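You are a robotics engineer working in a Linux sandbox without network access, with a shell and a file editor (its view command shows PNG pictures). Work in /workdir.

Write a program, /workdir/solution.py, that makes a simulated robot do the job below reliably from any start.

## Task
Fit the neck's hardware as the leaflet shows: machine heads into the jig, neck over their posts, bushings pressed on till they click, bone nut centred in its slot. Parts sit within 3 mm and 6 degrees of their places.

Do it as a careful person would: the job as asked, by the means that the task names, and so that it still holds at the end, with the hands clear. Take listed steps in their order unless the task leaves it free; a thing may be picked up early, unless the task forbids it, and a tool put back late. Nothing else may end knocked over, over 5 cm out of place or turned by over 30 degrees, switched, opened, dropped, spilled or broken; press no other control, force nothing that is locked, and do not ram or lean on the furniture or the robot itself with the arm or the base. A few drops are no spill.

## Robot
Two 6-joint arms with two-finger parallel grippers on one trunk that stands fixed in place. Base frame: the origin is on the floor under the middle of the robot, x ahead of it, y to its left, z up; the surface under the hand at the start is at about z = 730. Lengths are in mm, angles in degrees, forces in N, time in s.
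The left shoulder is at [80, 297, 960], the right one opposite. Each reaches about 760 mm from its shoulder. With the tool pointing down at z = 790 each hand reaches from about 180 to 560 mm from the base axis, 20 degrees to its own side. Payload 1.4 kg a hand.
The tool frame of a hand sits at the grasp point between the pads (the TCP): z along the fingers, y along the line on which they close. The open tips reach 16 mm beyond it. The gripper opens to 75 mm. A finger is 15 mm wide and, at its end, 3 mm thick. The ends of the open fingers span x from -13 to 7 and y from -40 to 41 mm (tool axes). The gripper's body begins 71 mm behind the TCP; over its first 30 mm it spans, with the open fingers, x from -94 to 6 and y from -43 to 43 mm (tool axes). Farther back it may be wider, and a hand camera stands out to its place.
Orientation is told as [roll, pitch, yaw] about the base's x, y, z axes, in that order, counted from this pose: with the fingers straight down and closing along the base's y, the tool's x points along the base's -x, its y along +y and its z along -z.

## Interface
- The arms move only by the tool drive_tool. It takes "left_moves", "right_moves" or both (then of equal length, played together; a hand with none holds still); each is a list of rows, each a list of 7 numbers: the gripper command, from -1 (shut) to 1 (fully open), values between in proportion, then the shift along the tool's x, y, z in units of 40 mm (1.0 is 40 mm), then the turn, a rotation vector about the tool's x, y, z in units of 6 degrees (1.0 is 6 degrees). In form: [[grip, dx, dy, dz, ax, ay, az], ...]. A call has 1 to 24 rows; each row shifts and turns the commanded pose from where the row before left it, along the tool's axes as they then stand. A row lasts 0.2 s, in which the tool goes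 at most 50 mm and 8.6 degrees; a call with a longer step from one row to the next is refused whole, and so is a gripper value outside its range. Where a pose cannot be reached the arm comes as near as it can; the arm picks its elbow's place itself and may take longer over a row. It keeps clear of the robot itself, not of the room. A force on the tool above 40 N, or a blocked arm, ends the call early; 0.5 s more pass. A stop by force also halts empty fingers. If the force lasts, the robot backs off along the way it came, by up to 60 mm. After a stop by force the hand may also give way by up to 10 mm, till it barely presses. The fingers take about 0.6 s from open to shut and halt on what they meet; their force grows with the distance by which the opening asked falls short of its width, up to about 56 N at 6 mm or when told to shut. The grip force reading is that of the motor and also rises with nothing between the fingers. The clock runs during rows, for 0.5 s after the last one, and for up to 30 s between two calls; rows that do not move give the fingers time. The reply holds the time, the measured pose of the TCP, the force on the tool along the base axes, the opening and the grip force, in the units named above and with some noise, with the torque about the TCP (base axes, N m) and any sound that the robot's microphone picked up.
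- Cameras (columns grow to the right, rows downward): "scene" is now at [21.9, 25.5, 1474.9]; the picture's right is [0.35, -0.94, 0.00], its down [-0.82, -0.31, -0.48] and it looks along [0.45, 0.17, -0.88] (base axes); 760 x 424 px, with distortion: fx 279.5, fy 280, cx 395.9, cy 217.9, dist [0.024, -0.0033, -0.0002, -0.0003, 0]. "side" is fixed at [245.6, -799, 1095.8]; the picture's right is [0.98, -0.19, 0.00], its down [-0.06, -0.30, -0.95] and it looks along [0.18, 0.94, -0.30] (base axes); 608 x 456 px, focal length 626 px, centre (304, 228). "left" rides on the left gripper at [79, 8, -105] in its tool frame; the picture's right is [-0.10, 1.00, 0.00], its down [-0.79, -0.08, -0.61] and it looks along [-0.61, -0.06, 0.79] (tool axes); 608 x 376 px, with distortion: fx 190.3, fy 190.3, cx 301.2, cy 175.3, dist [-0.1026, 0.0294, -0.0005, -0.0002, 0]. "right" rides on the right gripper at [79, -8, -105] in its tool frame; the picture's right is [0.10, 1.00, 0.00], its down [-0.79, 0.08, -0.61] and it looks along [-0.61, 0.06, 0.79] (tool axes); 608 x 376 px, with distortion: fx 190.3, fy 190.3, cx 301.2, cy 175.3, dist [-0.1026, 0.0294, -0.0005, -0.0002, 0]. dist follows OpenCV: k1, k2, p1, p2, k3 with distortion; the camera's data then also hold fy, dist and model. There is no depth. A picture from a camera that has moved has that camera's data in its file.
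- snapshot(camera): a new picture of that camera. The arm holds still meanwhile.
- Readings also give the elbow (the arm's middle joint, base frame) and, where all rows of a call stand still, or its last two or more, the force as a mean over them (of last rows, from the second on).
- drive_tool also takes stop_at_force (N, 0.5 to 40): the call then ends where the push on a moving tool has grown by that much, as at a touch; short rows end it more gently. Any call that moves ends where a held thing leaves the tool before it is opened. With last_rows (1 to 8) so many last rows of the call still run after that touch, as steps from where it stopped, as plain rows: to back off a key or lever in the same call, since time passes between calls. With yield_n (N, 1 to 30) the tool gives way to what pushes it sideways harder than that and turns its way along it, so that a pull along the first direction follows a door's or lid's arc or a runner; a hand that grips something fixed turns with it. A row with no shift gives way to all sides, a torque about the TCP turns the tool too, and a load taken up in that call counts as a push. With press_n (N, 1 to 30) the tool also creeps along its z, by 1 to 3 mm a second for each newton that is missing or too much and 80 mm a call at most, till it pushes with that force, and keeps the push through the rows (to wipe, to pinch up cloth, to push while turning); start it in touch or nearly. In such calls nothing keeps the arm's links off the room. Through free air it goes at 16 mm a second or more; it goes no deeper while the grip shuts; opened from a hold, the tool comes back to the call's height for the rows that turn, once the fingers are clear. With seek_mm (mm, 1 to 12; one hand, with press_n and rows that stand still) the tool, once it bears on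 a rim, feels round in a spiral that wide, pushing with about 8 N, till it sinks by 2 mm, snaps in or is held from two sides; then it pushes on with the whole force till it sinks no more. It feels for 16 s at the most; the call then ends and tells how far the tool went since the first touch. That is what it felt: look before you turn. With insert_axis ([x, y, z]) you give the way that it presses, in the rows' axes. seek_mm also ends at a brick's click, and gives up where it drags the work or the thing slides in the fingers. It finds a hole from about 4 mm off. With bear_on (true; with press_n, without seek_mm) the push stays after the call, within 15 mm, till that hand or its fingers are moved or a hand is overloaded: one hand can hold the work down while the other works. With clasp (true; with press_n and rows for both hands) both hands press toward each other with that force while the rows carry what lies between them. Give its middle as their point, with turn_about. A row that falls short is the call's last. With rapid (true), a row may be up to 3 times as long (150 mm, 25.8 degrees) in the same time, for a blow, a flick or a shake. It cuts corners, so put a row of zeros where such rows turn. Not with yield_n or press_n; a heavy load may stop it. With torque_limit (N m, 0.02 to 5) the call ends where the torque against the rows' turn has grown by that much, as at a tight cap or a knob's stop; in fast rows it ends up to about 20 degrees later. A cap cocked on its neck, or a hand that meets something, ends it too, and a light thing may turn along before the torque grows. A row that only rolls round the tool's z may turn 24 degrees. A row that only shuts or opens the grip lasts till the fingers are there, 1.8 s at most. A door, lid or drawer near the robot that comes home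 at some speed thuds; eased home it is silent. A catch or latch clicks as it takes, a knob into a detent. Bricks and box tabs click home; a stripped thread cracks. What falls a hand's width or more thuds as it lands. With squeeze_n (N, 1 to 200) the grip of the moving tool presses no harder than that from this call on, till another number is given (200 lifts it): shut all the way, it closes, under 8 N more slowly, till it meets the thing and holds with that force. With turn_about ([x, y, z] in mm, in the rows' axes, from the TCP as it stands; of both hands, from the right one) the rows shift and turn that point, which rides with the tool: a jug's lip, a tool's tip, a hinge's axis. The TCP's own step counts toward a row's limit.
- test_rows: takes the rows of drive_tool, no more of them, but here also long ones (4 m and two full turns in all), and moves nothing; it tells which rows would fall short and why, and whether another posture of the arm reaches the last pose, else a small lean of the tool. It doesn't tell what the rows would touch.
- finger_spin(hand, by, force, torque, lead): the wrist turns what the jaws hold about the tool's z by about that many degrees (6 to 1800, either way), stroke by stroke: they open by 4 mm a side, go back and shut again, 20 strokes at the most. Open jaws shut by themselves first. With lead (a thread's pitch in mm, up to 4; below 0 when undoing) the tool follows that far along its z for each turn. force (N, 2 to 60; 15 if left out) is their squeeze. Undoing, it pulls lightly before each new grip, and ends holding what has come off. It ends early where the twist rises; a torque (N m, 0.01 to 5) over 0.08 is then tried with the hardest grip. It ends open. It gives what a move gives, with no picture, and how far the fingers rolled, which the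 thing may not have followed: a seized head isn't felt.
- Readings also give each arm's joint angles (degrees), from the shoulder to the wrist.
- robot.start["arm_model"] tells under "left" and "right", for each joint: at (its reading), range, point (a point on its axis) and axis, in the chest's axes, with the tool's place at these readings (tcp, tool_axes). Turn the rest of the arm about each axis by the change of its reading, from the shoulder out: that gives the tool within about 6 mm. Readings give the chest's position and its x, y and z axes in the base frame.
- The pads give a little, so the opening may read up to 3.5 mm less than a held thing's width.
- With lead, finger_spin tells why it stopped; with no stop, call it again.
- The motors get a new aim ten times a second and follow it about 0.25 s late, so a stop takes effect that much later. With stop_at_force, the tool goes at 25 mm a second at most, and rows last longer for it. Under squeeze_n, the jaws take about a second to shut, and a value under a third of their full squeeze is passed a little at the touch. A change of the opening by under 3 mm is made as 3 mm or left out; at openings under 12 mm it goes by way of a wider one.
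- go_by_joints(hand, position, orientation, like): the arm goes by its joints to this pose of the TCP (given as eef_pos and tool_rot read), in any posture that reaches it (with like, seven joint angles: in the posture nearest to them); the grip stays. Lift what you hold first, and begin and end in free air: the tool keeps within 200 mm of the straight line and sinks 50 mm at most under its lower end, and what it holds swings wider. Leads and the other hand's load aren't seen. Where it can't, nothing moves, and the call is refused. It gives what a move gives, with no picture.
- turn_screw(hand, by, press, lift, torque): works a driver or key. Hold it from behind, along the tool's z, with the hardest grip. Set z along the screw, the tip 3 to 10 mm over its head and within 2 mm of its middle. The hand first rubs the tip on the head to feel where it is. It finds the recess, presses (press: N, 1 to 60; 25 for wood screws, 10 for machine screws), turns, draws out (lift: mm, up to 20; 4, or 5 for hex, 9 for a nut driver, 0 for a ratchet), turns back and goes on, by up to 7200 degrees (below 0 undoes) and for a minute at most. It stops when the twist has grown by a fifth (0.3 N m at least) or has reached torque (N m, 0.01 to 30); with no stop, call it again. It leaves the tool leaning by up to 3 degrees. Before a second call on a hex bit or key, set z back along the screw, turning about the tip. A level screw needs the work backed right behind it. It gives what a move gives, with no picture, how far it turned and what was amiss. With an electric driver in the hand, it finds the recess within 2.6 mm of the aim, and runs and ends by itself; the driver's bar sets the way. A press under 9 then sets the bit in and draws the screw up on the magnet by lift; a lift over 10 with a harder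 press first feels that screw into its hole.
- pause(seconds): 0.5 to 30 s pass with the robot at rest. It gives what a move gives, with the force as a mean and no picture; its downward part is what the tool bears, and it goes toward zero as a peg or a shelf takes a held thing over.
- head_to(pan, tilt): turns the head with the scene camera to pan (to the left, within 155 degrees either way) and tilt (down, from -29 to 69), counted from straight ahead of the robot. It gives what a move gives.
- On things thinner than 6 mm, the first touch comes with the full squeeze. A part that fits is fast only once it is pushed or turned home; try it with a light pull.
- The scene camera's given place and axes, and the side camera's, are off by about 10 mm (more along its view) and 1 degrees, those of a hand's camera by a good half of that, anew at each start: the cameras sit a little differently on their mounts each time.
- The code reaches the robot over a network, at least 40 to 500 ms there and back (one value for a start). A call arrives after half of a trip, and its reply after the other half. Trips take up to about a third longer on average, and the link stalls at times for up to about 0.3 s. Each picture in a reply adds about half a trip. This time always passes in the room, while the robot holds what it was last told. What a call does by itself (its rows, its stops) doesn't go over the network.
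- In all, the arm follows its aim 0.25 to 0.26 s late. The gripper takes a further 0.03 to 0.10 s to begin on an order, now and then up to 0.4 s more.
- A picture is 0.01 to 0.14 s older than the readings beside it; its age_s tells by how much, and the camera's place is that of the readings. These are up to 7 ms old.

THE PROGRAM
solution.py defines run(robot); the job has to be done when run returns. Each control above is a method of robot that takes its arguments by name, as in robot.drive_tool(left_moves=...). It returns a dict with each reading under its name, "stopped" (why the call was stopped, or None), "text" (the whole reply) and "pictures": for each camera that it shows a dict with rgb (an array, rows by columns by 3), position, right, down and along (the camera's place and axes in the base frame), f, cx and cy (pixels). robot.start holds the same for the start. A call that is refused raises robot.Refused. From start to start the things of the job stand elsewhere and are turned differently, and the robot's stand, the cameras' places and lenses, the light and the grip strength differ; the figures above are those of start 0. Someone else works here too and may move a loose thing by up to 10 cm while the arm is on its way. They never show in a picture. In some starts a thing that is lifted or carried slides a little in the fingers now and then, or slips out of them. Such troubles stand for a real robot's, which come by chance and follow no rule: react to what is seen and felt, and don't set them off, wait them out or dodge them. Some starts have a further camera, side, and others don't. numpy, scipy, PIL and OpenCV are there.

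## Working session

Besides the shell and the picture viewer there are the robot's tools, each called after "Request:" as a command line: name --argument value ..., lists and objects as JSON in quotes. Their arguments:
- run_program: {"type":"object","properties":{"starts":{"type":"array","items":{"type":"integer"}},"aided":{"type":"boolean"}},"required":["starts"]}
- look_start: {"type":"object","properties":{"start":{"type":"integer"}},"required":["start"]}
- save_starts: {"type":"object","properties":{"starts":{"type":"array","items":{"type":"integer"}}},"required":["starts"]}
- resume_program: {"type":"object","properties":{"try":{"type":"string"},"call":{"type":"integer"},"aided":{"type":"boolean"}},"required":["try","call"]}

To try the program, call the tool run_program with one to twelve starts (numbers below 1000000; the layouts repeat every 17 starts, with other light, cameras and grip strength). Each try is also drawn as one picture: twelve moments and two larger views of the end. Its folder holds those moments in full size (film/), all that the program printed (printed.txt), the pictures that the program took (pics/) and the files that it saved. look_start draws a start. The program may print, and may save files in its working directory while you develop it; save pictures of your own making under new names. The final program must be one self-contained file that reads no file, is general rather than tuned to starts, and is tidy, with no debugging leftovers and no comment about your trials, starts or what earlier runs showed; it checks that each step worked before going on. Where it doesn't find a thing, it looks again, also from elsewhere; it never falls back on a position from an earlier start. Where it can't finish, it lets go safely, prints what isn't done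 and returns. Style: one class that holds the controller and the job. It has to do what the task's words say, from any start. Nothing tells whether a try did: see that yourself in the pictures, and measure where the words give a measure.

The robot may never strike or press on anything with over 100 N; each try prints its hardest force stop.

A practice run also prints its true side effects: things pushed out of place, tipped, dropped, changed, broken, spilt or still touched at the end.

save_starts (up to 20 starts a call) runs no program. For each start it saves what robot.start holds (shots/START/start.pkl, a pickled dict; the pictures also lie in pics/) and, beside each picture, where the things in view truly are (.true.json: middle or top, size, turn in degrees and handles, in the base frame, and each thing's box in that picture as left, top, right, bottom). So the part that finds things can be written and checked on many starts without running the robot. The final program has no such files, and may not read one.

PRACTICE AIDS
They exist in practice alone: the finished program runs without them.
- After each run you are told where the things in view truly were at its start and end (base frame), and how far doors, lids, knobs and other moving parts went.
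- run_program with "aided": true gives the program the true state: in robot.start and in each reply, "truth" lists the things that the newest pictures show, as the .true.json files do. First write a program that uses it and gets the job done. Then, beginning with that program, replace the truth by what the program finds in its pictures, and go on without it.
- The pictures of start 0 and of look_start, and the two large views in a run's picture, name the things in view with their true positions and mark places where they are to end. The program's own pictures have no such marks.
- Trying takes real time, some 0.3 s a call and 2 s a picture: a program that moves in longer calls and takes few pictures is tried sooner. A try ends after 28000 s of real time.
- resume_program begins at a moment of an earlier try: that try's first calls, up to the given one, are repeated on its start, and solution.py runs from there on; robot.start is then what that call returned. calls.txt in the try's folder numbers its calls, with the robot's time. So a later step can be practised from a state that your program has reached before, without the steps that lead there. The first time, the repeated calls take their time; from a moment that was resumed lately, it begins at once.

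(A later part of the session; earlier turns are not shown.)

```bash
cd /workdir && ls && wc -l src/* dev/*.py && cat src/a_geom.py src/b_shapes.py
```

```text
base.py
core.py
crop.py
dev
dump.py
fing.py
finger.pkl
fit1.py
fit2.py
g.pkl
geo.py
hv.pkl
kin.py
mk.py
mk.sh
mont.py
old
ortho.py
pics
plot.py
poses.pkl
poses2.pkl
rep.py
runs
shots
solution.py
src
src_old
start0
t.py
t2.py
tab.py
v
vis.py
   102 src/a_geom.py
   206 src/b_shapes.py
   176 src/c_image.py
    51 src/c_kinds.py
   260 src/d_state.py
   246 src/e_motion.py
   162 src/f_find.py
    93 src/g_plan.py
   315 src/h_job.py
    11 dev/collect.py
   127 dev/dbg.py
    23 dev/edgestat.py
    48 dev/fithead.py
    27 dev/fitshape.py
    13 dev/off.py
    21 dev/shares.py
    27 dev/x1.py
    41 dev/x2.py
    28 dev/x3.py
    40 dev/x4.py
    47 dev/x5.py
    26 dev/x6.py
     3 dev/y1.py
     4 dev/y2.py
     7 dev/y3.py
  2104 total
"""Fits the hardware of a guitar neck: machine heads, neck, bushings and nut.

Every thing is a set of convex solids whose edges are matched to the pictures. One Kalman filter
holds the places of all things together with the errors of the arms and cameras. The arms are
commanded joint by joint, with their friction and softness allowed for.
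Lengths are in mm and forces in N; poses are 4 x 4 matrices, or arrays of them.
"""
from types import SimpleNamespace

import cv2
import numpy as np
from scipy.spatial import ConvexHull
from scipy.spatial.transform import Rotation

DEG = np.pi / 180
ALONG, UP = np.eye(3)[1:]
SKEW = np.cross(np.eye(3)[:, None], np.eye(3)).transpose(0, 2, 1)


# ------------------------------------------------------------------ rigid motions

def turn(vector):
    """Rotation matrix of a rotation vector."""
    angle = np.linalg.norm(vector, axis=-1)[..., None, None] + 1e-12
    k = np.einsum("...i,ijk->...jk", vector, SKEW) / angle
    return np.eye(3) + np.sin(angle) * k + (1 - np.cos(angle)) * k @ k


def about(axis, degrees):
    return turn(np.multiply.outer(np.multiply(degrees, DEG), axis))


def pose(at=(0, 0, 0), axes=np.eye(3)):
    out = np.zeros(np.broadcast_shapes(np.shape(at)[:-1], axes.shape[:-2]) + (4, 4))
    out[..., :3, :3], out[..., :3, 3], out[..., 3, 3] = axes, at, 1
    return out


def flat(x=0.0, y=0.0, z=0.0, yaw=0.0):
    """An upright pose; yaw in degrees."""
    return pose((x, y, z), about(UP, yaw))


def invert(t):
    return np.linalg.inv(t)


def carry(t, points):
    shift = t[..., :3, 3] if np.ndim(points) == 1 else t[..., None, :3, 3]
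    return np.asarray(points, float) @ t[..., :3, :3].swapaxes(-1, -2) + shift


def twist(six):
    """Pose of a shift followed by a rotation vector."""
    return pose(six[..., :3], turn(six[..., 3:]))


def untwist(t):
    vector = Rotation.from_matrix(t[..., :3, :3].reshape(-1, 3, 3)).as_rotvec()
    return np.concatenate([t[..., :3, 3], vector.reshape(t.shape[:-2] + (3,))], -1)


def gap(goal, now):
    """Shift and rotation vector from one pose to another, along their common parent's axes."""
    return untwist(pose(goal[..., :3, 3] - now[..., :3, 3],
                        goal[..., :3, :3] @ now[..., :3, :3].swapaxes(-1, -2)))


def adjoint(t):
    """Turns a small twist of a frame into the same motion told in the frame's parent."""
    out = np.kron(np.eye(2), t[:3, :3])
    out[:3, 3:] = np.tensordot(t[:3, 3], SKEW, 1) @ t[:3, :3]
    return out


def yaw_of(t):
    return np.arctan2(t[..., 1, 0], t[..., 0, 0]) / DEG


def lean_of(t):
    return np.arccos(np.clip(t[..., 2, 2], -1, 1)) / DEG


def wrap(degrees):
    return (degrees + 180) % 360 - 180


def spread(shift, angle):
    """Six standard deviations from mm and degrees, each one number or three."""
    return np.r_[np.ones(3) * shift, np.ones(3) * angle * DEG]


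def attitude(yaw, tilt):
    """Tool axes with a level closing line: fingers tilted away from the camera, then turned."""
    return about(UP, yaw) @ about(-ALONG, tilt) @ np.diag([-1.0, 1.0, -1.0])


def holding(point, pad, axes):
    """Tool poses with these axes that bring the point `pad` of the tool to a point."""
    return pose(point - axes @ pad, axes)


# ------------------------------------------------------------------ shapes of the things

COLOURS = {
    "unknown": (np.nan,) * 3, "table": (225, 190, 140), "felt": (75, 125, 95),
    "ply": (230, 190, 125), "ply side": (105, 80, 45), "steel": (180, 185, 190),
    "black": (50, 50, 55), "cork": (215, 155, 95), "cork side": (125, 85, 50),
    "maple": (230, 190, 105), "maple side": (125, 95, 40), "rosewood": (110, 80, 68),
    "rosewood side": (55, 35, 22), "hole": (55, 40, 22), "bone": (235, 235, 228),
    "ivory": (240, 235, 205),
    "chrome": (225, 225, 220), "mirror": (105, 125, 100), "brass": (170, 135, 50)}
MATERIALS = list(COLOURS)
PALETTE = np.array(list(COLOURS.values()), float)
GLEAM = PALETTE * [[0.015 * (name == "brass")] for name in MATERIALS]   # how its brightness varies

BOARD_HALF = (165.0, 370.0)
TABLE_HEIGHT, BOARD_THICKNESS, STAND_HEIGHT, NECK_BLOCKS = 730.0, 9.0, 8.0, 14.0
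POST_ROW, POST_PITCH, POST_HEIGHT = 21.0, 37.0, 37.0
POCKET_FLOOR, POCKET_RIM = 15.0, 21.0
HOUSING_HEIGHT = 11.0
STOCK_THICKNESS, SHANK_LENGTH = 14.0, 6.0
NUT_SLOT = (0.0, 91.7, 20.0)

# The outline of a finger: tool z, outer y, back edge x, inner y (y counted from the pad).
FINGER = np.array([
    (15, 2.79, -7.2, 0.20), (12, 3.46, -9.9, 0.19), (8, 4.23, -13.5, 0.20), (3, 5.13, -18.0, 0.20),
    (-3, 6.14, -23.0, 0.48), (-10, 7.41, -28.8, 0.81), (-18, 10.36, -35.1, 1.43),
    (-27, 14.23, -42.0, 2.04), (-36, 17.97, -48.8, 2.59), (-44, 21.32, -54.8, 3.07)])
FINGER_FRONT, FINGER_TIP = 5.85, 16.0


def box(x0, x1, y0, y1, corner=0.0):
    (x0, x1), (y0, y1), c = sorted((x0, x1)), sorted((y0, y1)), corner
    if not c:
        return [(x0, y0), (x1, y0), (x1, y1), (x0, y1)]
    return [(x0 + c, y0), (x1 - c, y0), (x1, y0 + c), (x1, y1 - c),
            (x1 - c, y1), (x0 + c, y1), (x0, y1 - c), (x0, y0 + c)]


def disc(x, y, radius, sides=14):
    angle = np.arange(sides) * 2 * np.pi / sides
    radius *= 2 / (1 + np.cos(np.pi / sides))
    return np.c_[x + radius * np.cos(angle), y + radius * np.sin(angle)]


def prism(outline, low, high, top, side=None, edges="top bottom upright", step=3.0):
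    """A convex solid over an anticlockwise outline, with points along the named edges."""
    outline = np.array(outline, float)
    count = len(outline)
    lower, upper = (np.c_[outline, np.full(count, z)] for z in (low, high))
    sides = np.cross(np.roll(lower, -1, 0) - lower, UP)
    normals = np.vstack([UP, -UP, sides / np.linalg.norm(sides, axis=1, keepdims=True)])
    ends = {"top": (upper, np.roll(upper, -1, 0)), "bottom": (lower, np.roll(lower, -1, 0)),
            "upright": (lower, upper)}
    samples = []
    for name in edges.split():
        for a, b in zip(*ends[name]):
            length = np.linalg.norm(b - a)
            n = max(1, round(length / step))
            samples += [np.r_[a + (b - a) * (i + 0.5) / n, (b - a) / n] for i in range(n)]
    return (np.c_[normals, (normals * np.vstack([upper[0], lower[0], lower])).sum(1)],
            [top] + [side or top] * (count + 1), samples, np.vstack([lower, upper]))


def hull(points, material):
    planes = np.unique(ConvexHull(points).equations.round(5), axis=0) * [1, 1, 1, -1]
    return planes, [material] * len(planes), [], np.array(points, float)


def shape(solids):
    """Joins solids: their planes, the planes' materials, edge points and edge pieces."""
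    samples = np.array([s for solid in solids for s in solid[2]]).reshape(-1, 6)
    return SimpleNamespace(
        planes=np.vstack([solid[0] for solid in solids]),
        materials=np.array([MATERIALS.index(m) for solid in solids for m in solid[1]]),
        first=np.cumsum([0] + [len(solid[0]) for solid in solids[:-1]]),
        corners=np.vstack([solid[3] for solid in solids]),
        points=samples[:, :3], pieces=samples[:, 3:])


def board_shape():
    x, y = BOARD_HALF
    return shape([prism(box(-x - 20, 3000, -3000, 3000), -30, -BOARD_THICKNESS, "table", edges=""),
                  prism(box(-x, x, -y, y), -BOARD_THICKNESS, 0, "felt", "ply side", "top", 8)])


def jig_shape():
    """Origin under the middle of the pockets, y toward the heel."""
    solids = [prism(box(-48, 48, -75, 75, 3), 0, 12, "ply", "ply side", "top bottom", 5),
              prism(box(-36, 36, 70, 572), 0, 12, "ply", "ply side", "top bottom", 8),
              prism(box(-39, 39, -56, 56), 12, POCKET_FLOOR, "steel", edges="top", step=4),
              prism(box(-29, 29, 493.5, 553.5), 12, 26, "cork", "cork side", step=4)]
    near, far, half, wall = 11.55, 34.35, 10.4, 3.7
    walls = [(near - wall, near, -half, half), (near - wall, far + wall, -half - wall, -half),
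             (near - wall, far + wall, half, half + wall), (far, far + wall, -1, half),
             (far, far + wall, -half, -9)]
    for side in (-1, 1):
        solids.append(prism(box(side * 29.5, side * 35.5, 507, 546), 12, 37.5, "black", step=4))
        solids += [prism(box(side * x0, side * x1, y + y0, y + y1), POCKET_FLOOR, POCKET_RIM, "black",
                         step=4) for y in (-POST_PITCH, 0, POST_PITCH) for x0, x1, y0, y1 in walls]
    return shape(solids)


def neck_shape():
    """Origin under the middle of the holes, y toward the heel."""
    stock = [(4, -78), (35, -62), (37, 58), (24, 72), (-24, 72), (-37, 58), (-35, -52), (-30, -68.5)]
    rims = "top bottom"
    solids = [
        prism(stock, 0, STOCK_THICKNESS, "maple", "maple side", rims, 4),
        prism([(-24, 72), (24, 72), (21.5, 86), (-21.5, 86)], 0, STOCK_THICKNESS, "maple",
              "maple side", rims, 4),
        prism([(-21.5, 85.3), (21.5, 85.3), (28, 558.4), (-28, 558.4)], 8, 19.9, "maple side", edges=""),
        prism([(-21.55, 94.55), (21.55, 94.55), (28.05, 558.4), (-28.05, 558.4)], 19, 25, "rosewood",
              "rosewood side", "top", 8),
        prism(box(-21.6, 21.6, 85.2, 88.7), 19.9, 24.7, "rosewood", "rosewood side", rims, 4)]
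    solids += [prism(disc(x, y, 5.0), STOCK_THICKNESS - 1, STOCK_THICKNESS + 0.02, "hole", edges="top")
               for x in (-POST_ROW, POST_ROW) for y in (-POST_PITCH, 0, POST_PITCH)]
    frets = 94.7 + 648.5 * (1 - 2 ** (-np.arange(23) / 12))
    solids += [prism(disc(0, frets[n - 1:n + 1].mean(), 3.2, 8), 24, 25.03, "bone", edges="top")
               for n in (3, 5, 7, 9, 15, 17, 19, 21)]
    return shape(solids)


def head_shape(shaft):
    """Origin under the post, x toward the key, whose shaft runs at y = shaft."""
    return shape([
        prism(box(-8.2, 12.1, -9.2, 9.2), 0, 9.8, "chrome", "mirror", "top", 2.5),
        prism(disc(0, 0, 4.5, 8), 9.8, 15, "unknown", edges=""),
        prism(disc(0, 0, 2.85, 10), 15, POST_HEIGHT - 3, "mirror", edges="upright"),
        prism(disc(0, 0, 2.15, 8), POST_HEIGHT - 1.6, POST_HEIGHT - 0.1, "chrome", edges="top", step=2),
        prism(box(13, 27.5, shaft - 1.45, shaft + 1.45), 7.3, 8.3, "chrome", edges="top", step=2.5),
        prism(box(27.2, 40.8, shaft - 9.35, shaft + 9.35, 1.9), 7.4, 8.1, "ivory", edges="top bottom", step=2.5)])


def bushing_shape():
    """Origin in the middle of the shank's end."""
    return shape([prism(disc(0, 0, 4.7), 0, SHANK_LENGTH, "brass", edges="bottom upright", step=2),
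                  prism(disc(0, 0, 7.03, 18), SHANK_LENGTH, 9.65, "brass", edges="top bottom"),
                  prism(disc(0, 0, 2.82, 12), 9, 9.67, "hole", edges="top")])


def nut_shape():
    """Origin in the middle of the underside, x along its length."""
    return shape([prism(box(-21.5, 21.5, -2.5, 2.5), 0, 10, "chrome", "mirror", "top", 2.5)])


def stand_shape(name):
    """What a part is laid out on, in that part's frame."""
    outlines = {"bushing": [disc(0, 0, 4.5)], "nut": [box(-13, 13, -8, 8)],
                "neck": [box(-30, 30, -30, 30), box(-30, 30, 495, 555)]}[name]
    return shape([prism(outline, -NECK_BLOCKS, 0, "cork") for outline in outlines])


def gripper_shape(opening, grow=0.0, with_camera=False):
    """Fingers and body in the tool frame, the fingers grown by a margin."""
    outline = np.vstack([(FINGER_TIP, 2.6, -6.5, 0.2), FINGER, (-58, 28, -100, 3)])
    solids = [prism(box(-100, 8, -48, 48), -100, -58, "unknown", edges="")]
    if with_camera:
        solids.append(prism(box(8, 106, -24, 24), -150, -102, "unknown", edges=""))
    for side in (-1, 1):
        for part in (outline[[0, 4, 6]], outline[[6, 10]], outline[10:]):
            points = [(x, side * (opening / 2 + y), z + grow) for z, outer, back, inner in part
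                      for x in (FINGER_FRONT + grow, back - grow) for y in (inner - grow, outer + grow)]
            solids.append(hull(points, "unknown"))
    return shape(solids)


def cast(scene, origin, rays):
    """How far along each ray the (shape, pose) pairs are first hit, and on which material."""
    depth, material = np.full(len(rays), np.inf), np.zeros(len(rays), int)
    for form, place in scene:
        start, way = carry(invert(place), origin), rays @ place[:3, :3]
        way[np.abs(way) < 1e-9] = 1e-9
        ends = (np.array([form.corners.min(0), form.corners.max(0)])[:, None] - start) / way
        near = np.flatnonzero(ends.min(0).max(1) < np.minimum(ends.max(0).min(1), depth))
        if not len(near):
            continue
        slope = (way[near] @ form.planes[:, :3].T).astype("f4")
        slope[np.abs(slope) < 1e-7] = 1e-7
        reach = (form.planes[:, 3] - form.planes[:, :3] @ start).astype("f4") / slope
        inward = np.where(slope < 0, reach, -np.inf)
        enter = np.maximum.reduceat(inward, form.first, 1)
        leave = np.minimum.reduceat(np.where(slope > 0, reach, np.inf), form.first, 1)
        first = np.where((enter < leave) & (enter > 0), enter, np.inf).min(1)
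        hit = first < depth[near]
        depth[near[hit]] = first[hit]
        material[near[hit]] = form.materials[np.abs(inward[hit] - first[hit, None]).argmin(1)]
    return depth, material


def distance(form, points):
    """Lower bound of each point's distance from a shape; below zero inside."""
    outside = points.astype("f4") @ form.planes[:, :3].T.astype("f4") - form.planes[:, 3].astype("f4")
    return np.maximum.reduceat(outside, form.first, -1).min(-1)


def grid_of(x, y):
    return np.stack(np.broadcast_arrays(x, y[:, None], 0.0), -1)


def heights(scene, points):
    """Height and material of a scene's top, over or under each point."""
    eye = UP * 20000
    depth, material = cast(scene, eye, (points.reshape(-1, 3) * [1, 1, 0] - eye) / eye[2])
    return (eye[2] - depth).reshape(points.shape[:-1]), material.reshape(points.shape[:-1])
```

```bash
cd /workdir && cat src/c_image.py src/c_kinds.py src/d_state.py
```

```text
# ------------------------------------------------------------------ pictures

GREEN, RED, PALE, YELLOW = np.array([(-1, 1.5, -0.5), (1, -0.3, 0), (0, 0, 1), (1, 0, -1)], "f4")


def project(lens, points):
    """Pixels of points given in the camera's frame."""
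    x, y = (points[..., i] / np.maximum(points[..., 2], 1e-3) for i in (0, 1))
    k1, k2, p1, p2, k3 = lens.get("dist", np.zeros(5))
    r = np.minimum(x * x + y * y, 12)
    bend = 1 + r * (k1 + r * (k2 + r * k3))
    u = x * bend + 2 * p1 * x * y + p2 * (r + 2 * x * x)
    v = y * bend + p1 * (r + 2 * y * y) + 2 * p2 * x * y
    return np.stack([lens["f"] * u + lens["cx"], lens.get("fy", lens["f"]) * v + lens["cy"]], -1)


def in_picture(lens, points, margin=3):
    pixels = project(lens, points)
    size = np.array(lens["rgb"].shape[1::-1])
    return ((points[..., 2] > 15) & (np.hypot(points[..., 0], points[..., 1]) < 2.2 * points[..., 2])
            & (pixels > margin).all(-1) & (pixels < size - 1 - margin).all(-1))


def camera_pose(lens):
    axes = np.array([lens["right"], lens["down"], lens["along"]], float).T
    return pose(lens["position"], Rotation.from_matrix(axes).as_matrix())


def showing_edges(lens, form, place, scene):
    """The edge points of a shape that show in a picture, and the step in colour across each.

    The shape's place and those in the scene are given in the camera's frame."""
    points = carry(place, form.points)
    across = np.cross(points, form.pieces @ place[:3, :3].T)[:, :2]
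    size = np.linalg.norm(across, axis=1)
    facing = size > 0.2 * np.linalg.norm(points, axis=1) * np.linalg.norm(form.pieces, axis=1)
    i = np.flatnonzero(in_picture(lens, points) & facing)
    rays = points[i] / points[i, 2:]
    pixel = np.c_[across[i] / size[i, None], np.zeros(len(i))] / lens["f"]
    depth, material = cast(scene, np.zeros(3), np.vstack([rays + pixel * k for k in (1.2, -1.2, 0.15, -0.15)]))
    material = material.reshape(4, -1)
    colour = PALETTE[material]
    wide, close = np.nan_to_num(colour[0] - colour[1]), np.nan_to_num(colour[2] - colour[3])
    strength = np.linalg.norm(close, axis=1)
    good = ((depth.reshape(4, -1)[2:].min(0) > points[i, 2] * 0.996 - 0.4) & (strength > 35)
            & (np.linalg.norm(close - wide, axis=1) < 0.5 * strength)
            & ((material != MATERIALS.index("mirror")).all(0) | (material == MATERIALS.index("chrome")).any(0)))
    gleam, wide = np.nan_to_num(GLEAM[material[:2, good]]), wide[good]
    steady = np.linalg.solve(np.eye(3) + np.einsum("sni,snj->nij", gleam, gleam), wide[..., None])[..., 0]
    steady *= ((steady * wide).sum(1) / ((steady ** 2).sum(1) + 1e-9))[:, None]
    return form.points[i[good]], form.pieces[i[good]], steady


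def finger_edges(lens, place, opening):
    """Like showing_edges, for the outline of the two fingers."""
    z = np.linspace(14.5, -43, 48)
    outer, back, inner = (np.interp(-z, -FINGER[:, 0], FINGER[:, i]) for i in (1, 2, 3))
    front = np.full(len(z), FINGER_FRONT)
    points, pieces = [], []
    for side in (-1, 1):
        curves = [np.c_[x, side * (opening / 2 + y), z]
                  for x, y in ((front, outer), (back, inner), (front, inner))]
        out, rear, fore = (project(lens, carry(place, curve)) for curve in curves)
        shown = [z < np.inf] + [(side * (a[:, 0] - np.interp(a[:, 1], b[:, 1], b[:, 0])) < -0.3)
                                & (a[:, 1] < out[-1, 1] - 8) for a, b in ((rear, fore), (fore, rear))]
        for curve, keep, way in zip(curves, shown, (side, -side, -side)):
            points.append(curve[keep])
            pieces.append(np.gradient(curve, axis=0)[keep] * way)
    points = np.vstack(points)
    return points, np.vstack(pieces), np.tile([-90.0, -110.0, -90.0], (len(points), 1))


def edge_motion(lens, place, points, pieces):
    """Pixels of edge points, their normals, lengths, and how they move with a twist of the shape."""
    seen = carry(place, points)
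    pixels = project(lens, seen)
    slope = np.stack([project(lens, seen + axis * 0.02) - pixels for axis in place[:3, :3].T], 2) / 0.02
    along = np.einsum("nij,nj->ni", slope, pieces)
    length = np.linalg.norm(along, axis=1) + 1e-9
    normals = np.c_[-along[:, 1], along[:, 0]] / length[:, None]
    return pixels, normals, length, np.concatenate([slope, np.cross(points[:, None], slope)], 2)


def edge_offsets(image, pixels, normals, steps, reach):
    """How far along its normal each expected colour step is found, and how clearly (0 to 1)."""
    offsets = np.arange(-reach - 1, reach + 1.01, 0.5)
    line = pixels[:, None] + normals[:, None] * offsets[None, :, None]
    sideways = normals[:, None, ::-1] * [1, -1]
    colours = sum(cv2.remap(image, (line + sideways * k).astype("f4"), None, cv2.INTER_LINEAR,
                            borderMode=cv2.BORDER_REPLICATE) for k in (-0.8, 0, 0.8)) / 3
    level = np.einsum("nkc,nc->nk", colours, steps / (steps ** 2).sum(1, keepdims=True))
    rise = (level[:, 4:] - level[:, :-4] + level[:, 3:-1] - level[:, 1:-3]) / 2
    offsets, before, here, after = offsets[3:-3], rise[:, :-2], rise[:, 1:-1], rise[:, 2:]
    peaks = np.where((here >= before) & (here > after), here, 0)
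    best = (np.arange(len(pixels)),
            (np.minimum(peaks, 0.6) * np.exp(-0.5 * (offsets / reach) ** 2)).argmax(1))
    a, b, c = before[best], here[best], after[best]
    fine = 0.25 * np.clip((a - c) / np.minimum(a - 2 * b + c, -1e-6), -1, 1)
    return offsets[best[1]] + fine, np.clip((peaks[best] - 0.07) / 0.18, 0, 1)


def best_shift(image, pixels, normals, steps, motion):
    """Searches normally distributed unknowns for the values that lay edge points on their edges.

    motion tells how each point moves in the picture for one standard deviation of each unknown."""
    random = np.random.RandomState(0)
    keep = random.permutation(len(pixels))[:220]
    pixels, motion = pixels[keep], motion[keep]
    wanted = (normals[:, :, None] * (steps / (steps ** 2).sum(1, keepdims=True))[:, None])[keep]
    wanted = wanted.reshape(-1, 6).astype("f4")
    mean, cover = np.zeros(motion.shape[2]), np.eye(motion.shape[2]) * 1.7
    for _ in range(12):
        scatter = np.sqrt(np.einsum("nik,kl,nil->", motion, cover, motion) / len(keep))
        blur = np.clip(scatter / 4, 0.8, 3.5)
        soft = cv2.GaussianBlur(image, (0, 0), blur)
        slopes = np.concatenate([cv2.Sobel(soft, -1, *way, ksize=1) for way in ((1, 0), (0, 1))], 2)
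        slopes[[0, -1]] = slopes[:, [0, -1]] = 0
        tries = random.multivariate_normal(mean, cover, 1500)
        u, v = (np.clip(pixels[:, i] + tries @ motion[:, i].T + 0.5, 0, image.shape[1 - i] - 1).astype(int)
                for i in (0, 1))
        rise = np.einsum("snk,nk->sn", slopes[v, u], wanted) * np.hypot(blur, 1) * 1.25
        score = np.clip(rise, -0.1, 0.5).mean(1) - 0.002 * (tries ** 2).sum(1)
        best = tries[np.argsort(-score)[:80]]
        mean, cover = best.mean(0), np.cov(best.T) * 1.2
        if scatter < 1.2:
            break
    return mean


def stamp(form, rest, cell, margin):
    """A shape in a resting pose as seen from above on the felt, and the place of that picture's corner."""
    corners = np.clip(carry(rest, form.corners), *np.percentile(carry(rest, form.points), [0, 100], axis=0))
    x, y = (np.arange(corners[:, i].min() - margin, corners[:, i].max() + margin, cell / 2) for i in (0, 1))
    colours = PALETTE[heights([(form, rest)], grid_of(x, y))[1]]
    colours = np.where(np.isnan(colours), COLOURS["felt"], colours).astype("f4")
    return cv2.GaussianBlur(colours, (0, 0), 1.5)[::2, ::2], (x[0], y[0])


def top_view(lens, image, frame, half, cell):
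    """A picture laid out on the plane z = 0 of a frame that is given in the camera's frame."""
    x, y = (np.arange(-size, size, cell) for size in half)
    points = carry(frame, grid_of(x, y))
    top = cv2.remap(image.astype("f4"), project(lens, points).astype("f4"), None, cv2.INTER_LINEAR)
    top[~in_picture(lens, points)] = np.median(image[::8, ::8])
    return top


def felt_in(view, frame):
    """The pose of the board's green top in the plane z = 0 of a frame, or None."""
    cell, half = 5.0, np.array([700, 900])
    green = top_view(view.lens, view.image @ GREEN, frame, half, cell)
    mask = cv2.medianBlur((green > max(12, 0.5 * np.percentile(green, 99))).astype("u1"), 3)
    mask = cv2.morphologyEx(mask, cv2.MORPH_CLOSE, np.ones((23, 23)))
    for outline in cv2.findContours(mask, cv2.RETR_EXTERNAL, cv2.CHAIN_APPROX_SIMPLE)[0]:
        middle, size, angle = cv2.minAreaRect(outline)
        if np.abs(np.sort(size) * cell / 2 - BOARD_HALF).max() < 25:
            angle += 90 * (size[0] > size[1])
            return flat(*(np.array(middle) * cell - half), yaw=(angle + 90) % 180 - 90)
    return None


def sightings(view, frame, half, cell, yaws, tint, stamps):
    """Where stamps match the top view of a picture, compared in one tint: (score, stamp, pose), best first."""
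    image, found = view.image @ tint, []
    for yaw in yaws:
        top = top_view(view.lens, image, frame @ flat(yaw=yaw), half, cell)
        for number, (colours, corner) in enumerate(stamps):
            template = (colours @ tint).astype("f4")
            contrast = cv2.matchTemplate(top, template, cv2.TM_CCOEFF) / template.var() / template.size
            score = cv2.matchTemplate(top, template, cv2.TM_CCOEFF_NORMED) * np.clip(contrast / 0.4, 0, 1)
            for peak in np.argwhere((score > 0.35) & (score == cv2.dilate(score, np.ones((9, 9))))):
                place = flat(yaw=yaw) @ flat(*(peak[::-1] * cell - half - corner))
                found.append((score[tuple(peak)], number, place))
    return sorted(found, key=lambda item: -item[0])


# ------------------------------------------------------------------ how each kind of part is handled

YAWS, TILTS = np.arange(24) * 15.0, np.arange(-10, 41, 5.0)
LEVEL_GRIPS = attitude(YAWS[:, None], TILTS)
FINGER_CORNER = np.array([FINGER_FRONT, 0, FINGER_TIP])


def kind(name, forms, hold, pad, axes=LEVEL_GRIPS, awkward=((TILTS - 12) / 14) ** 2, yaws=YAWS,
         turns=(0,), weight=0.0, recheck=1.5, **more):
    """hold, pad: the points of the part and of the tool that meet in a grip. axes, awkward: the grips'
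    attitudes by yaw and tilt, and their cost. yaws: of grips that hold. turns: that change nothing.
    opening, width: of the fingers before and in a grip. entry: the height over its seat at which it
    must be in line to within `aim`; home: the height under which it is in. level: of its showing top."""
    return SimpleNamespace(name=name, forms=forms, pad=np.array(pad, float), weight=weight, recheck=recheck,
                           grips=holding(np.array(hold, float), pad, axes), turns=np.isin(YAWS, turns),
                           awkward=np.where(np.isin(YAWS, yaws)[:, None], awkward, np.inf), **more)


TREBLE, BASS = head_shape(5.0), head_shape(-5.0)
HEAD = kind("machine head", [TREBLE, BASS], (0, 0, 28), (0, 0, 8), recheck=4.0, opening=32, width=(3, 8),
            entry=6.0, aim=0.5, home=1.5, depth=2.5, tint=PALE, likeness=0.5, level=10.0, yaw_range=360)
BUSHING = kind("bushing", [bushing_shape()], (0, 0, 8.3), (1.5, 0, 11.5), turns=YAWS, opening=28,
               width=(11.5, 16), entry=18.0, aim=0.4, home=12.0, depth=2.0, tint=YELLOW, likeness=0.65, level=10.0, yaw_range=1)
NUT = kind("nut", [nut_shape()], (0, 0, 5.3), FINGER_CORNER, yaws=(0, 180), opening=22,
           width=(2.5, 6), entry=4.0, aim=0.35, home=2.6, depth=1.3, tint=PALE, likeness=0.6, level=10.0, yaw_range=180)
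NECK_LEANS, NECK_TILTS = (grid.ravel() for grid in np.meshgrid(np.arange(0, 26, 5.0), (0, 8, 16)))
NECK = kind("neck", [neck_shape()], (0, 246, 16), (0, 0, 2), yaws=(270,), weight=5.0, opening=75,
            axes=about(-ALONG, NECK_LEANS) @ attitude(YAWS[:, None], NECK_TILTS),
            awkward=(NECK_LEANS / 14) ** 2 + (NECK_TILTS / 20) ** 2,
            width=(40, 52), entry=26.0, aim=0.6, home=4.0, depth=3.0)

HEAD_SEATS = [(form, flat(side * POST_ROW, y, POCKET_FLOOR, 90 - 90 * side))
              for form, side in ((TREBLE, -1), (BASS, 1)) for y in (POST_PITCH, 0, -POST_PITCH)]
NECK_SEAT = flat(z=POCKET_FLOOR + HOUSING_HEIGHT)
BUSHING_SEAT = flat(z=HOUSING_HEIGHT + STOCK_THICKNESS - SHANK_LENGTH)
NUT_SEAT = flat(*NUT_SLOT)
SEATED = {HEAD.name: spread((0.7, 0.7, 0.15), (0.3, 0.3, 2)), NECK.name: spread((0.8, 0.8, 0.3), (0.05, 0.3, 0.2)),
          BUSHING.name: spread((0.2, 0.2, 2), (1, 1, 0)), NUT.name: spread((1, 0.2, 0.5), (1, 0.5, 0.5))}
ASIDES = np.array([(0, 0), (0, 0), (3, 0), (-3, 0), (0, 3), (0, -3), (5, 3), (-5, -3), (3, -5), (-3, 5)])
JIG_GRIPS = holding(np.array([-25, POST_PITCH, POCKET_FLOOR + 1]), FINGER_CORNER, attitude(0, np.arange(20, 41, 5.0)))
EASY_REACH, MOST_PULL = 575.0, 41.0
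RELAY_COST, TRIES = 2.0, 10
PRESS_OPENING, PRESS_FORCES = 9.0, (25, 28, 31, 34, 34)


def cheapest(costs, count=60):
    """Indices of the lowest finite costs, in order."""
    order = np.argsort(costs, axis=None)[:count]
    return zip(*np.unravel_index(order[np.isfinite(costs.ravel()[order])], costs.shape))


# ------------------------------------------------------------------ the controller and the job

JOINTS = [0, 1, 3, 4, 5, 6]
STIFFNESS = np.array([80, 80, 80, 10, 10, 10]) * 1000.0   # N mm per radian
FRICTION = np.array([0.42, 0.45, 0.9, 0.9, 0.8, 0.75]) * DEG   # by how much each joint trails
FRICTION_BY_REACH = np.array([0, 0.0023, 0, 0, 0, 0]) * DEG
LEAD_GUESS = np.r_[np.zeros(9), 0.9, np.ones(6)]
LEAD_DOUBT = np.r_[np.full(6, 0.12 * DEG), np.ones(3), 0.8, np.full(6, 0.25)]
LEAD_DRIFT = np.r_[np.full(6, 0.05 * DEG), np.ones(3), 0.1, np.full(6, 0.04)]
LOAD = 9   # the place of the load among the unknowns of the lead
KICK_YIELD = 0.4   # the share of a one-row kick beyond its friction that a wrist joint follows
STRAIGHTEST_ELBOW = 25 * DEG
TRAVEL_HEIGHT = 100.0
EASY_POSTURE = np.array([0, 35, 95, 45, 90, 0]) * DEG
WANDER = spread(1.2, 0.25)   # what the model of an arm's errors leaves unexplained
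LYING = spread((1, 1, 0), (0, 0, 1))   # the ways in which a thing slides on a level top


class Job:
    """The robot, what is known of it and of the things, and the steps of the job."""

    def __init__(self, robot):
        self.robot = robot
        self.reply = robot.start
        self.nodes, self.clicks = [], 0
        self.cover = np.zeros((0, 0))
        self.hands = [self.new_hand(name) for name in ("left", "right")]
        self.head_camera = self.new_node("scene", None, flat(), np.zeros(6))
        self.board = self.new_node("board", None, flat(), np.zeros(6), board_shape())
        self.jig = self.new_node("jig", self.board, flat(), np.zeros(6), jig_shape())
        self.neck, self.nut = self.new_part(NECK), self.new_part(NUT)
        self.heads, self.bushings = ([self.new_part(sort) for _ in range(6)] for sort in (HEAD, BUSHING))
        self.parts = self.heads + [self.neck] + self.bushings + [self.nut]
        self.stands, self.watcher, self.neck_rest, self.jig_rest = [], None, None, None

    # ---- what is known: a tree of frames with a joint covariance

    def new_node(self, name, parent, local, sigma, form=None):
        size = len(self.cover)
        node = SimpleNamespace(name=name, parent=parent, local=local, form=form, errors=None, found=False,
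                               slot=slice(size, size + len(sigma)), number=len(self.nodes))
        self.cover = np.pad(self.cover, (0, len(sigma)))
        self.cover[node.slot, node.slot] = np.diag(sigma ** 2)
        self.nodes.append(node)
        return node

    def new_part(self, sort):
        part = self.new_node(sort.name, self.board, flat(), np.zeros(6), sort.forms[0])
        part.kind, part.seat, part.clicked = sort, None, False
        return part

    @property
    def things(self):
        """The things whose places are known."""
        return [node for node in self.nodes if node.found]

    def new_hand(self, name):
        """An arm's unknowns: local error, base error, and each joint's offset, scale and flex."""
        start = self.robot.start
        model, chest = start["arm_model"][name], np.array(start["chest position"])
        sigma = np.r_[WANDER, spread(9, 0.5), np.repeat([2.2, 0.8, 1.0], 6) * DEG]
        hand = self.new_node(name, None, None, sigma)
        hand.errors = np.zeros(len(sigma))
        hand.zero, hand.limits = (np.array(model[key])[JOINTS] * DEG for key in ("at", "range"))
        hand.pivots, hand.axes = np.array(model["point"])[JOINTS] + chest, np.array(model["axis"])[JOINTS]
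        hand.axes /= np.linalg.norm(hand.axes, axis=1, keepdims=True)
        hand.home = pose(model["tcp"] + chest, Rotation.from_matrix(np.array(model["tool_axes"]).T).as_matrix())
        hand.q, hand.aim = self.joints_read(hand), self.pose_read(hand)
        hand.lead, hand.lead_cover = LEAD_GUESS.copy(), np.diag(LEAD_DOUBT ** 2)
        hand.kick, hand.grip = np.full((2, 6), 1.2 * DEG), 1.0
        mount = invert(hand.aim) @ camera_pose(start["pictures"][name])
        hand.eye, hand.camera = mount[:3, 3], self.new_node(name, hand, mount, spread((4, 4, 8), 0.5))
        return hand

    def place(self, node):
        if node is None:
            return np.eye(4)
        if node.errors is not None:
            return self.true_tool(node, node.q)[0]
        return self.place(node.parent) @ node.local

    def slack(self, node):
        """How a frame moves, along its own axes, with each of the unknowns."""
        out = np.zeros((6, len(self.cover)))
        if node is None:
            return out
        if node.errors is not None:
            place, jacobian, terms = self.true_tool(node, node.q)
            world = np.hstack([np.eye(6), adjoint(pose(-place[:3, 3])), *(jacobian * terms[:, None])])
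            out[:, node.slot] = np.kron(np.eye(2), place[:3, :3].T) @ world
            return out
        out[:, node.slot] = np.eye(6)
        return out + adjoint(invert(node.local)) @ self.slack(node.parent)

    def between(self, frame, node):
        """Pose of a node in another's frame, and how it changes with the unknowns."""
        seen = invert(self.place(frame)) @ self.place(node)
        return seen, self.slack(node) - adjoint(invert(seen)) @ self.slack(frame)

    def learn(self, sense, prior, change, weight):
        """Takes in a change that was found, with this weight, in what `sense` makes of the unknowns."""
        link = self.cover @ sense.T
        step = link @ np.linalg.solve(prior, change)
        self.cover -= link @ np.linalg.solve(np.eye(len(prior)) + weight @ prior, weight) @ link.T
        self.cover = (self.cover + self.cover.T) / 2
        for node in self.nodes:
            if node.errors is not None:
                node.errors = node.errors + step[node.slot]
            else:
                node.local = node.local @ twist(step[node.slot])

    def attach(self, node, parent):
        """From now on a thing moves with another."""
        node.local, sense = self.between(parent, node)
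        node.parent = parent
        change = np.eye(len(self.cover))
        change[node.slot] = sense
        self.cover = change @ self.cover @ change.T

    def doubt(self, node, sigma, frame=np.eye(4)):
        """Allows that a thing has moved by about this much, told in a frame on it."""
        self.cover[node.slot, node.slot] += adjoint(frame) * sigma ** 2 @ adjoint(frame).T

    def loosen(self, thing, shift):
        """Allows that a thing has moved by about this many mm, in the ways that are open to it."""
        size = np.ptp(thing.form.points, axis=0).max()
        angle = shift * min(2.5, 160 / size)
        if thing.parent.errors is not None:
            sigma = spread(np.array([1, 0.3, 1]) * shift, np.array([0.5, 1, 0.7]) * angle)
            self.doubt(thing, sigma, invert(thing.local) @ pose(thing.kind.pad))
            if thing is self.neck:
                self.doubt(thing, spread(0, (0, 2 * shift, 0)), flat(z=13))
        else:
            lying = thing.parent is self.board and lean_of(thing.local) < 1
            self.doubt(thing, spread(shift, angle) * (LYING > 0 if lying else 1), pose(thing.form.points.mean(0)))

    def suppose(self, node, parent, local, sigma):
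        """Forgets where a thing was, and takes it to be about here."""
        node.parent, node.local = parent, local
        self.cover[node.slot] = self.cover[:, node.slot] = 0
        self.doubt(node, sigma)

    # ---- seeing

    def view(self, camera, lens=None):
        """A picture, good for as long as the camera stays where it is."""
        lens = lens or self.robot.snapshot(camera=camera.name)["pictures"][camera.name]
        hand = camera.parent
        if hand is not None:
            if np.linalg.norm(carry(self.pose_read(hand), hand.eye) - lens["position"]) > 0.55:
                self.take(self.robot.pause(seconds=0.5))   # the arm has crept on since it was read
            hand.eye = carry(invert(self.pose_read(hand)), lens["position"])
        image = cv2.GaussianBlur(lens["rgb"].astype("f4"), (0, 0), 0.6)
        return SimpleNamespace(camera=camera, lens=lens, image=image)

    def scene(self, camera):
        solid = [(thing.form, thing) for thing in self.things]
        solid += [(gripper_shape(self.opening(hand), 1.0), hand) for hand in self.hands]
        back = invert(self.place(camera))
        return [(form, back @ self.place(node)) for form, node in solid]

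    def match(self, view, nodes, edges=None):
        """Lays the edges of some things on a picture. Tells for each the share of edges found."""
        start, senses = zip(*(self.between(view.camera, node) for node in nodes))
        sense, count = np.vstack(senses), 6 * len(nodes)
        sizes = [min(np.abs(node.form.corners).max(), 300) if node.form else 40 for node in nodes]
        floor = np.concatenate([spread(0.1, 0.1 / size / DEG) for size in sizes])
        prior = sense @ self.cover @ sense.T + np.diag(floor ** 2)
        # Each thing has one more unknown: how far its bright faces bleed into dark ones.
        stiff = np.eye(count + len(nodes)) / 0.2 ** 2
        stiff[:count, :count] = np.linalg.inv(prior)
        found = np.zeros(len(stiff))
        others = [] if edges else [item for item, thing in zip(self.scene(view.camera), self.things + self.hands)
                                   if all(thing is not node for node in nodes)]

        def gather(shown=None):
            places = [place @ twist(found[6 * i:6 * i + 6]) for i, place in enumerate(start)]
            if shown is None:
                scene = others + [(node.form, place) for node, place in zip(nodes, places)]
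                shown = [edges(place) if edges else showing_edges(view.lens, node.form, place, scene)
                         for node, place in zip(nodes, places)]
            parts = [edge_motion(view.lens, place, *part[:2]) for place, part in zip(places, shown)]
            owner = np.repeat(np.arange(len(nodes)), [len(part[0]) for part in parts])
            pixels, normals, lengths, own = (np.concatenate(column) for column in zip(*parts))
            motion = (own[:, :, None] * np.eye(len(nodes))[owner][:, None, :, None]).reshape(len(own), 2, count)
            return shown, owner, pixels, normals, lengths, motion, np.vstack([part[2] for part in shown])

        shown, owner, pixels, normals, lengths, motion, steps = gather()
        result = SimpleNamespace(share=np.zeros(len(nodes)), length=np.zeros(len(nodes)), lesson=None)
        if len(owner) < 8:
            return result
        values, vectors = np.linalg.eigh(prior)
        root = vectors * np.sqrt(np.maximum(values, 0))
        if np.percentile(np.linalg.norm(motion @ root, axis=(1, 2)), 80) > 2.0:
            found[:count] = root @ best_shift(view.image, pixels, normals, steps, motion @ root)
            shown = None
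        for reach, afresh in ((4, False), (3, False), (2.5, True), (2, False), (2, False)):
            shown, owner, pixels, normals, lengths, motion, steps = gather(None if afresh else shown)
            if len(owner) < 8:
                return result
            offsets, clear = edge_offsets(view.image, pixels, normals, steps, reach)
            bleed = -np.clip(steps.mean(1) / 120, -1, 1)[:, None] * np.eye(len(nodes))[owner]
            rows = np.c_[np.einsum("ni,nik->nk", normals, motion), bleed]
            offsets += rows[:, :count] @ found[:count]
            trust = np.minimum(lengths, 5) / 5 / (0.5 ** 2 + 0.3 ** 2 * (motion[:, :, 0::6] ** 2 + motion[:, :, 1::6] ** 2).sum((1, 2)))
            for _ in range(3):
                weights = trust * clear / (1 + ((offsets - rows @ found) / (0.28 * reach)) ** 2)
                weight = rows.T @ (rows * weights[:, None])
                found = np.linalg.solve(stiff + weight, rows.T @ (weights * offsets))
        hits = clear * (np.abs(offsets - rows @ found) < 1.0)
        lengths = lengths * np.minimum(np.linalg.norm(steps, axis=1) / 150, 1)
        result.length = np.bincount(owner, lengths, len(nodes))
        result.share = np.bincount(owner, hits * lengths, len(nodes)) / (result.length + 1e-6)
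        weight = weight[:count, :count] - weight[:count, count:] @ np.linalg.solve(
            (weight + stiff)[count:, count:], weight[count:, :count])
        result.surprise = np.sqrt(found[:count] @ stiff[:count, :count] @ found[:count])
        result.lesson = sense, prior, found[:count], weight
        result.pixels, result.hits = pixels, hits
        return result

    def track(self, view, *things, play=4.0):
        """Finds things where they are expected, else within some play. Tells for each whether it shows."""
        result = self.match(view, things)
        weak = [thing for thing, share, length in zip(things, result.share, result.length)
                if share < 0.6 and length > 20 and thing is not self.board]
        if weak:
            cover = self.cover.copy()
            for thing in weak:
                self.loosen(thing, play)
            second = self.match(view, things)
            gain = second.share * second.length / np.maximum(second.length, result.length + 1e-6) - result.share
            if gain.sum() > 0.12:
                result = second
            else:
                self.cover = cover
        view.lengths = result.length
        if result.share @ result.length < max(0.4 * result.length.sum(), 12):
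            return np.zeros(len(things), bool)
        self.learn(*result.lesson)
        return result.share > 0.4

    def look(self, hand):
        """Takes a picture with a hand's camera, and finds the big things in it."""
        view = self.view(hand.camera)
        big = [thing for thing in (self.board, self.jig, self.neck) if thing.found]
        shown = self.track(view, *big)
        for thing, shows, length in zip(big[1:], shown[1:], view.lengths[1:]):
            if length > 250 and not shows:
                thing.found = False
                raise RuntimeError("the %s is not where it was" % thing.name)
        return view

    def calibrate_camera(self, hand, view):
        """Finds how a camera sits on its hand from the outline of the fingers."""
        opening = self.opening(hand)
        result = self.match(view, [hand], lambda place: finger_edges(view.lens, place, opening))
        if result.share[0] > 0.5:
            self.learn(*result.lesson)
```

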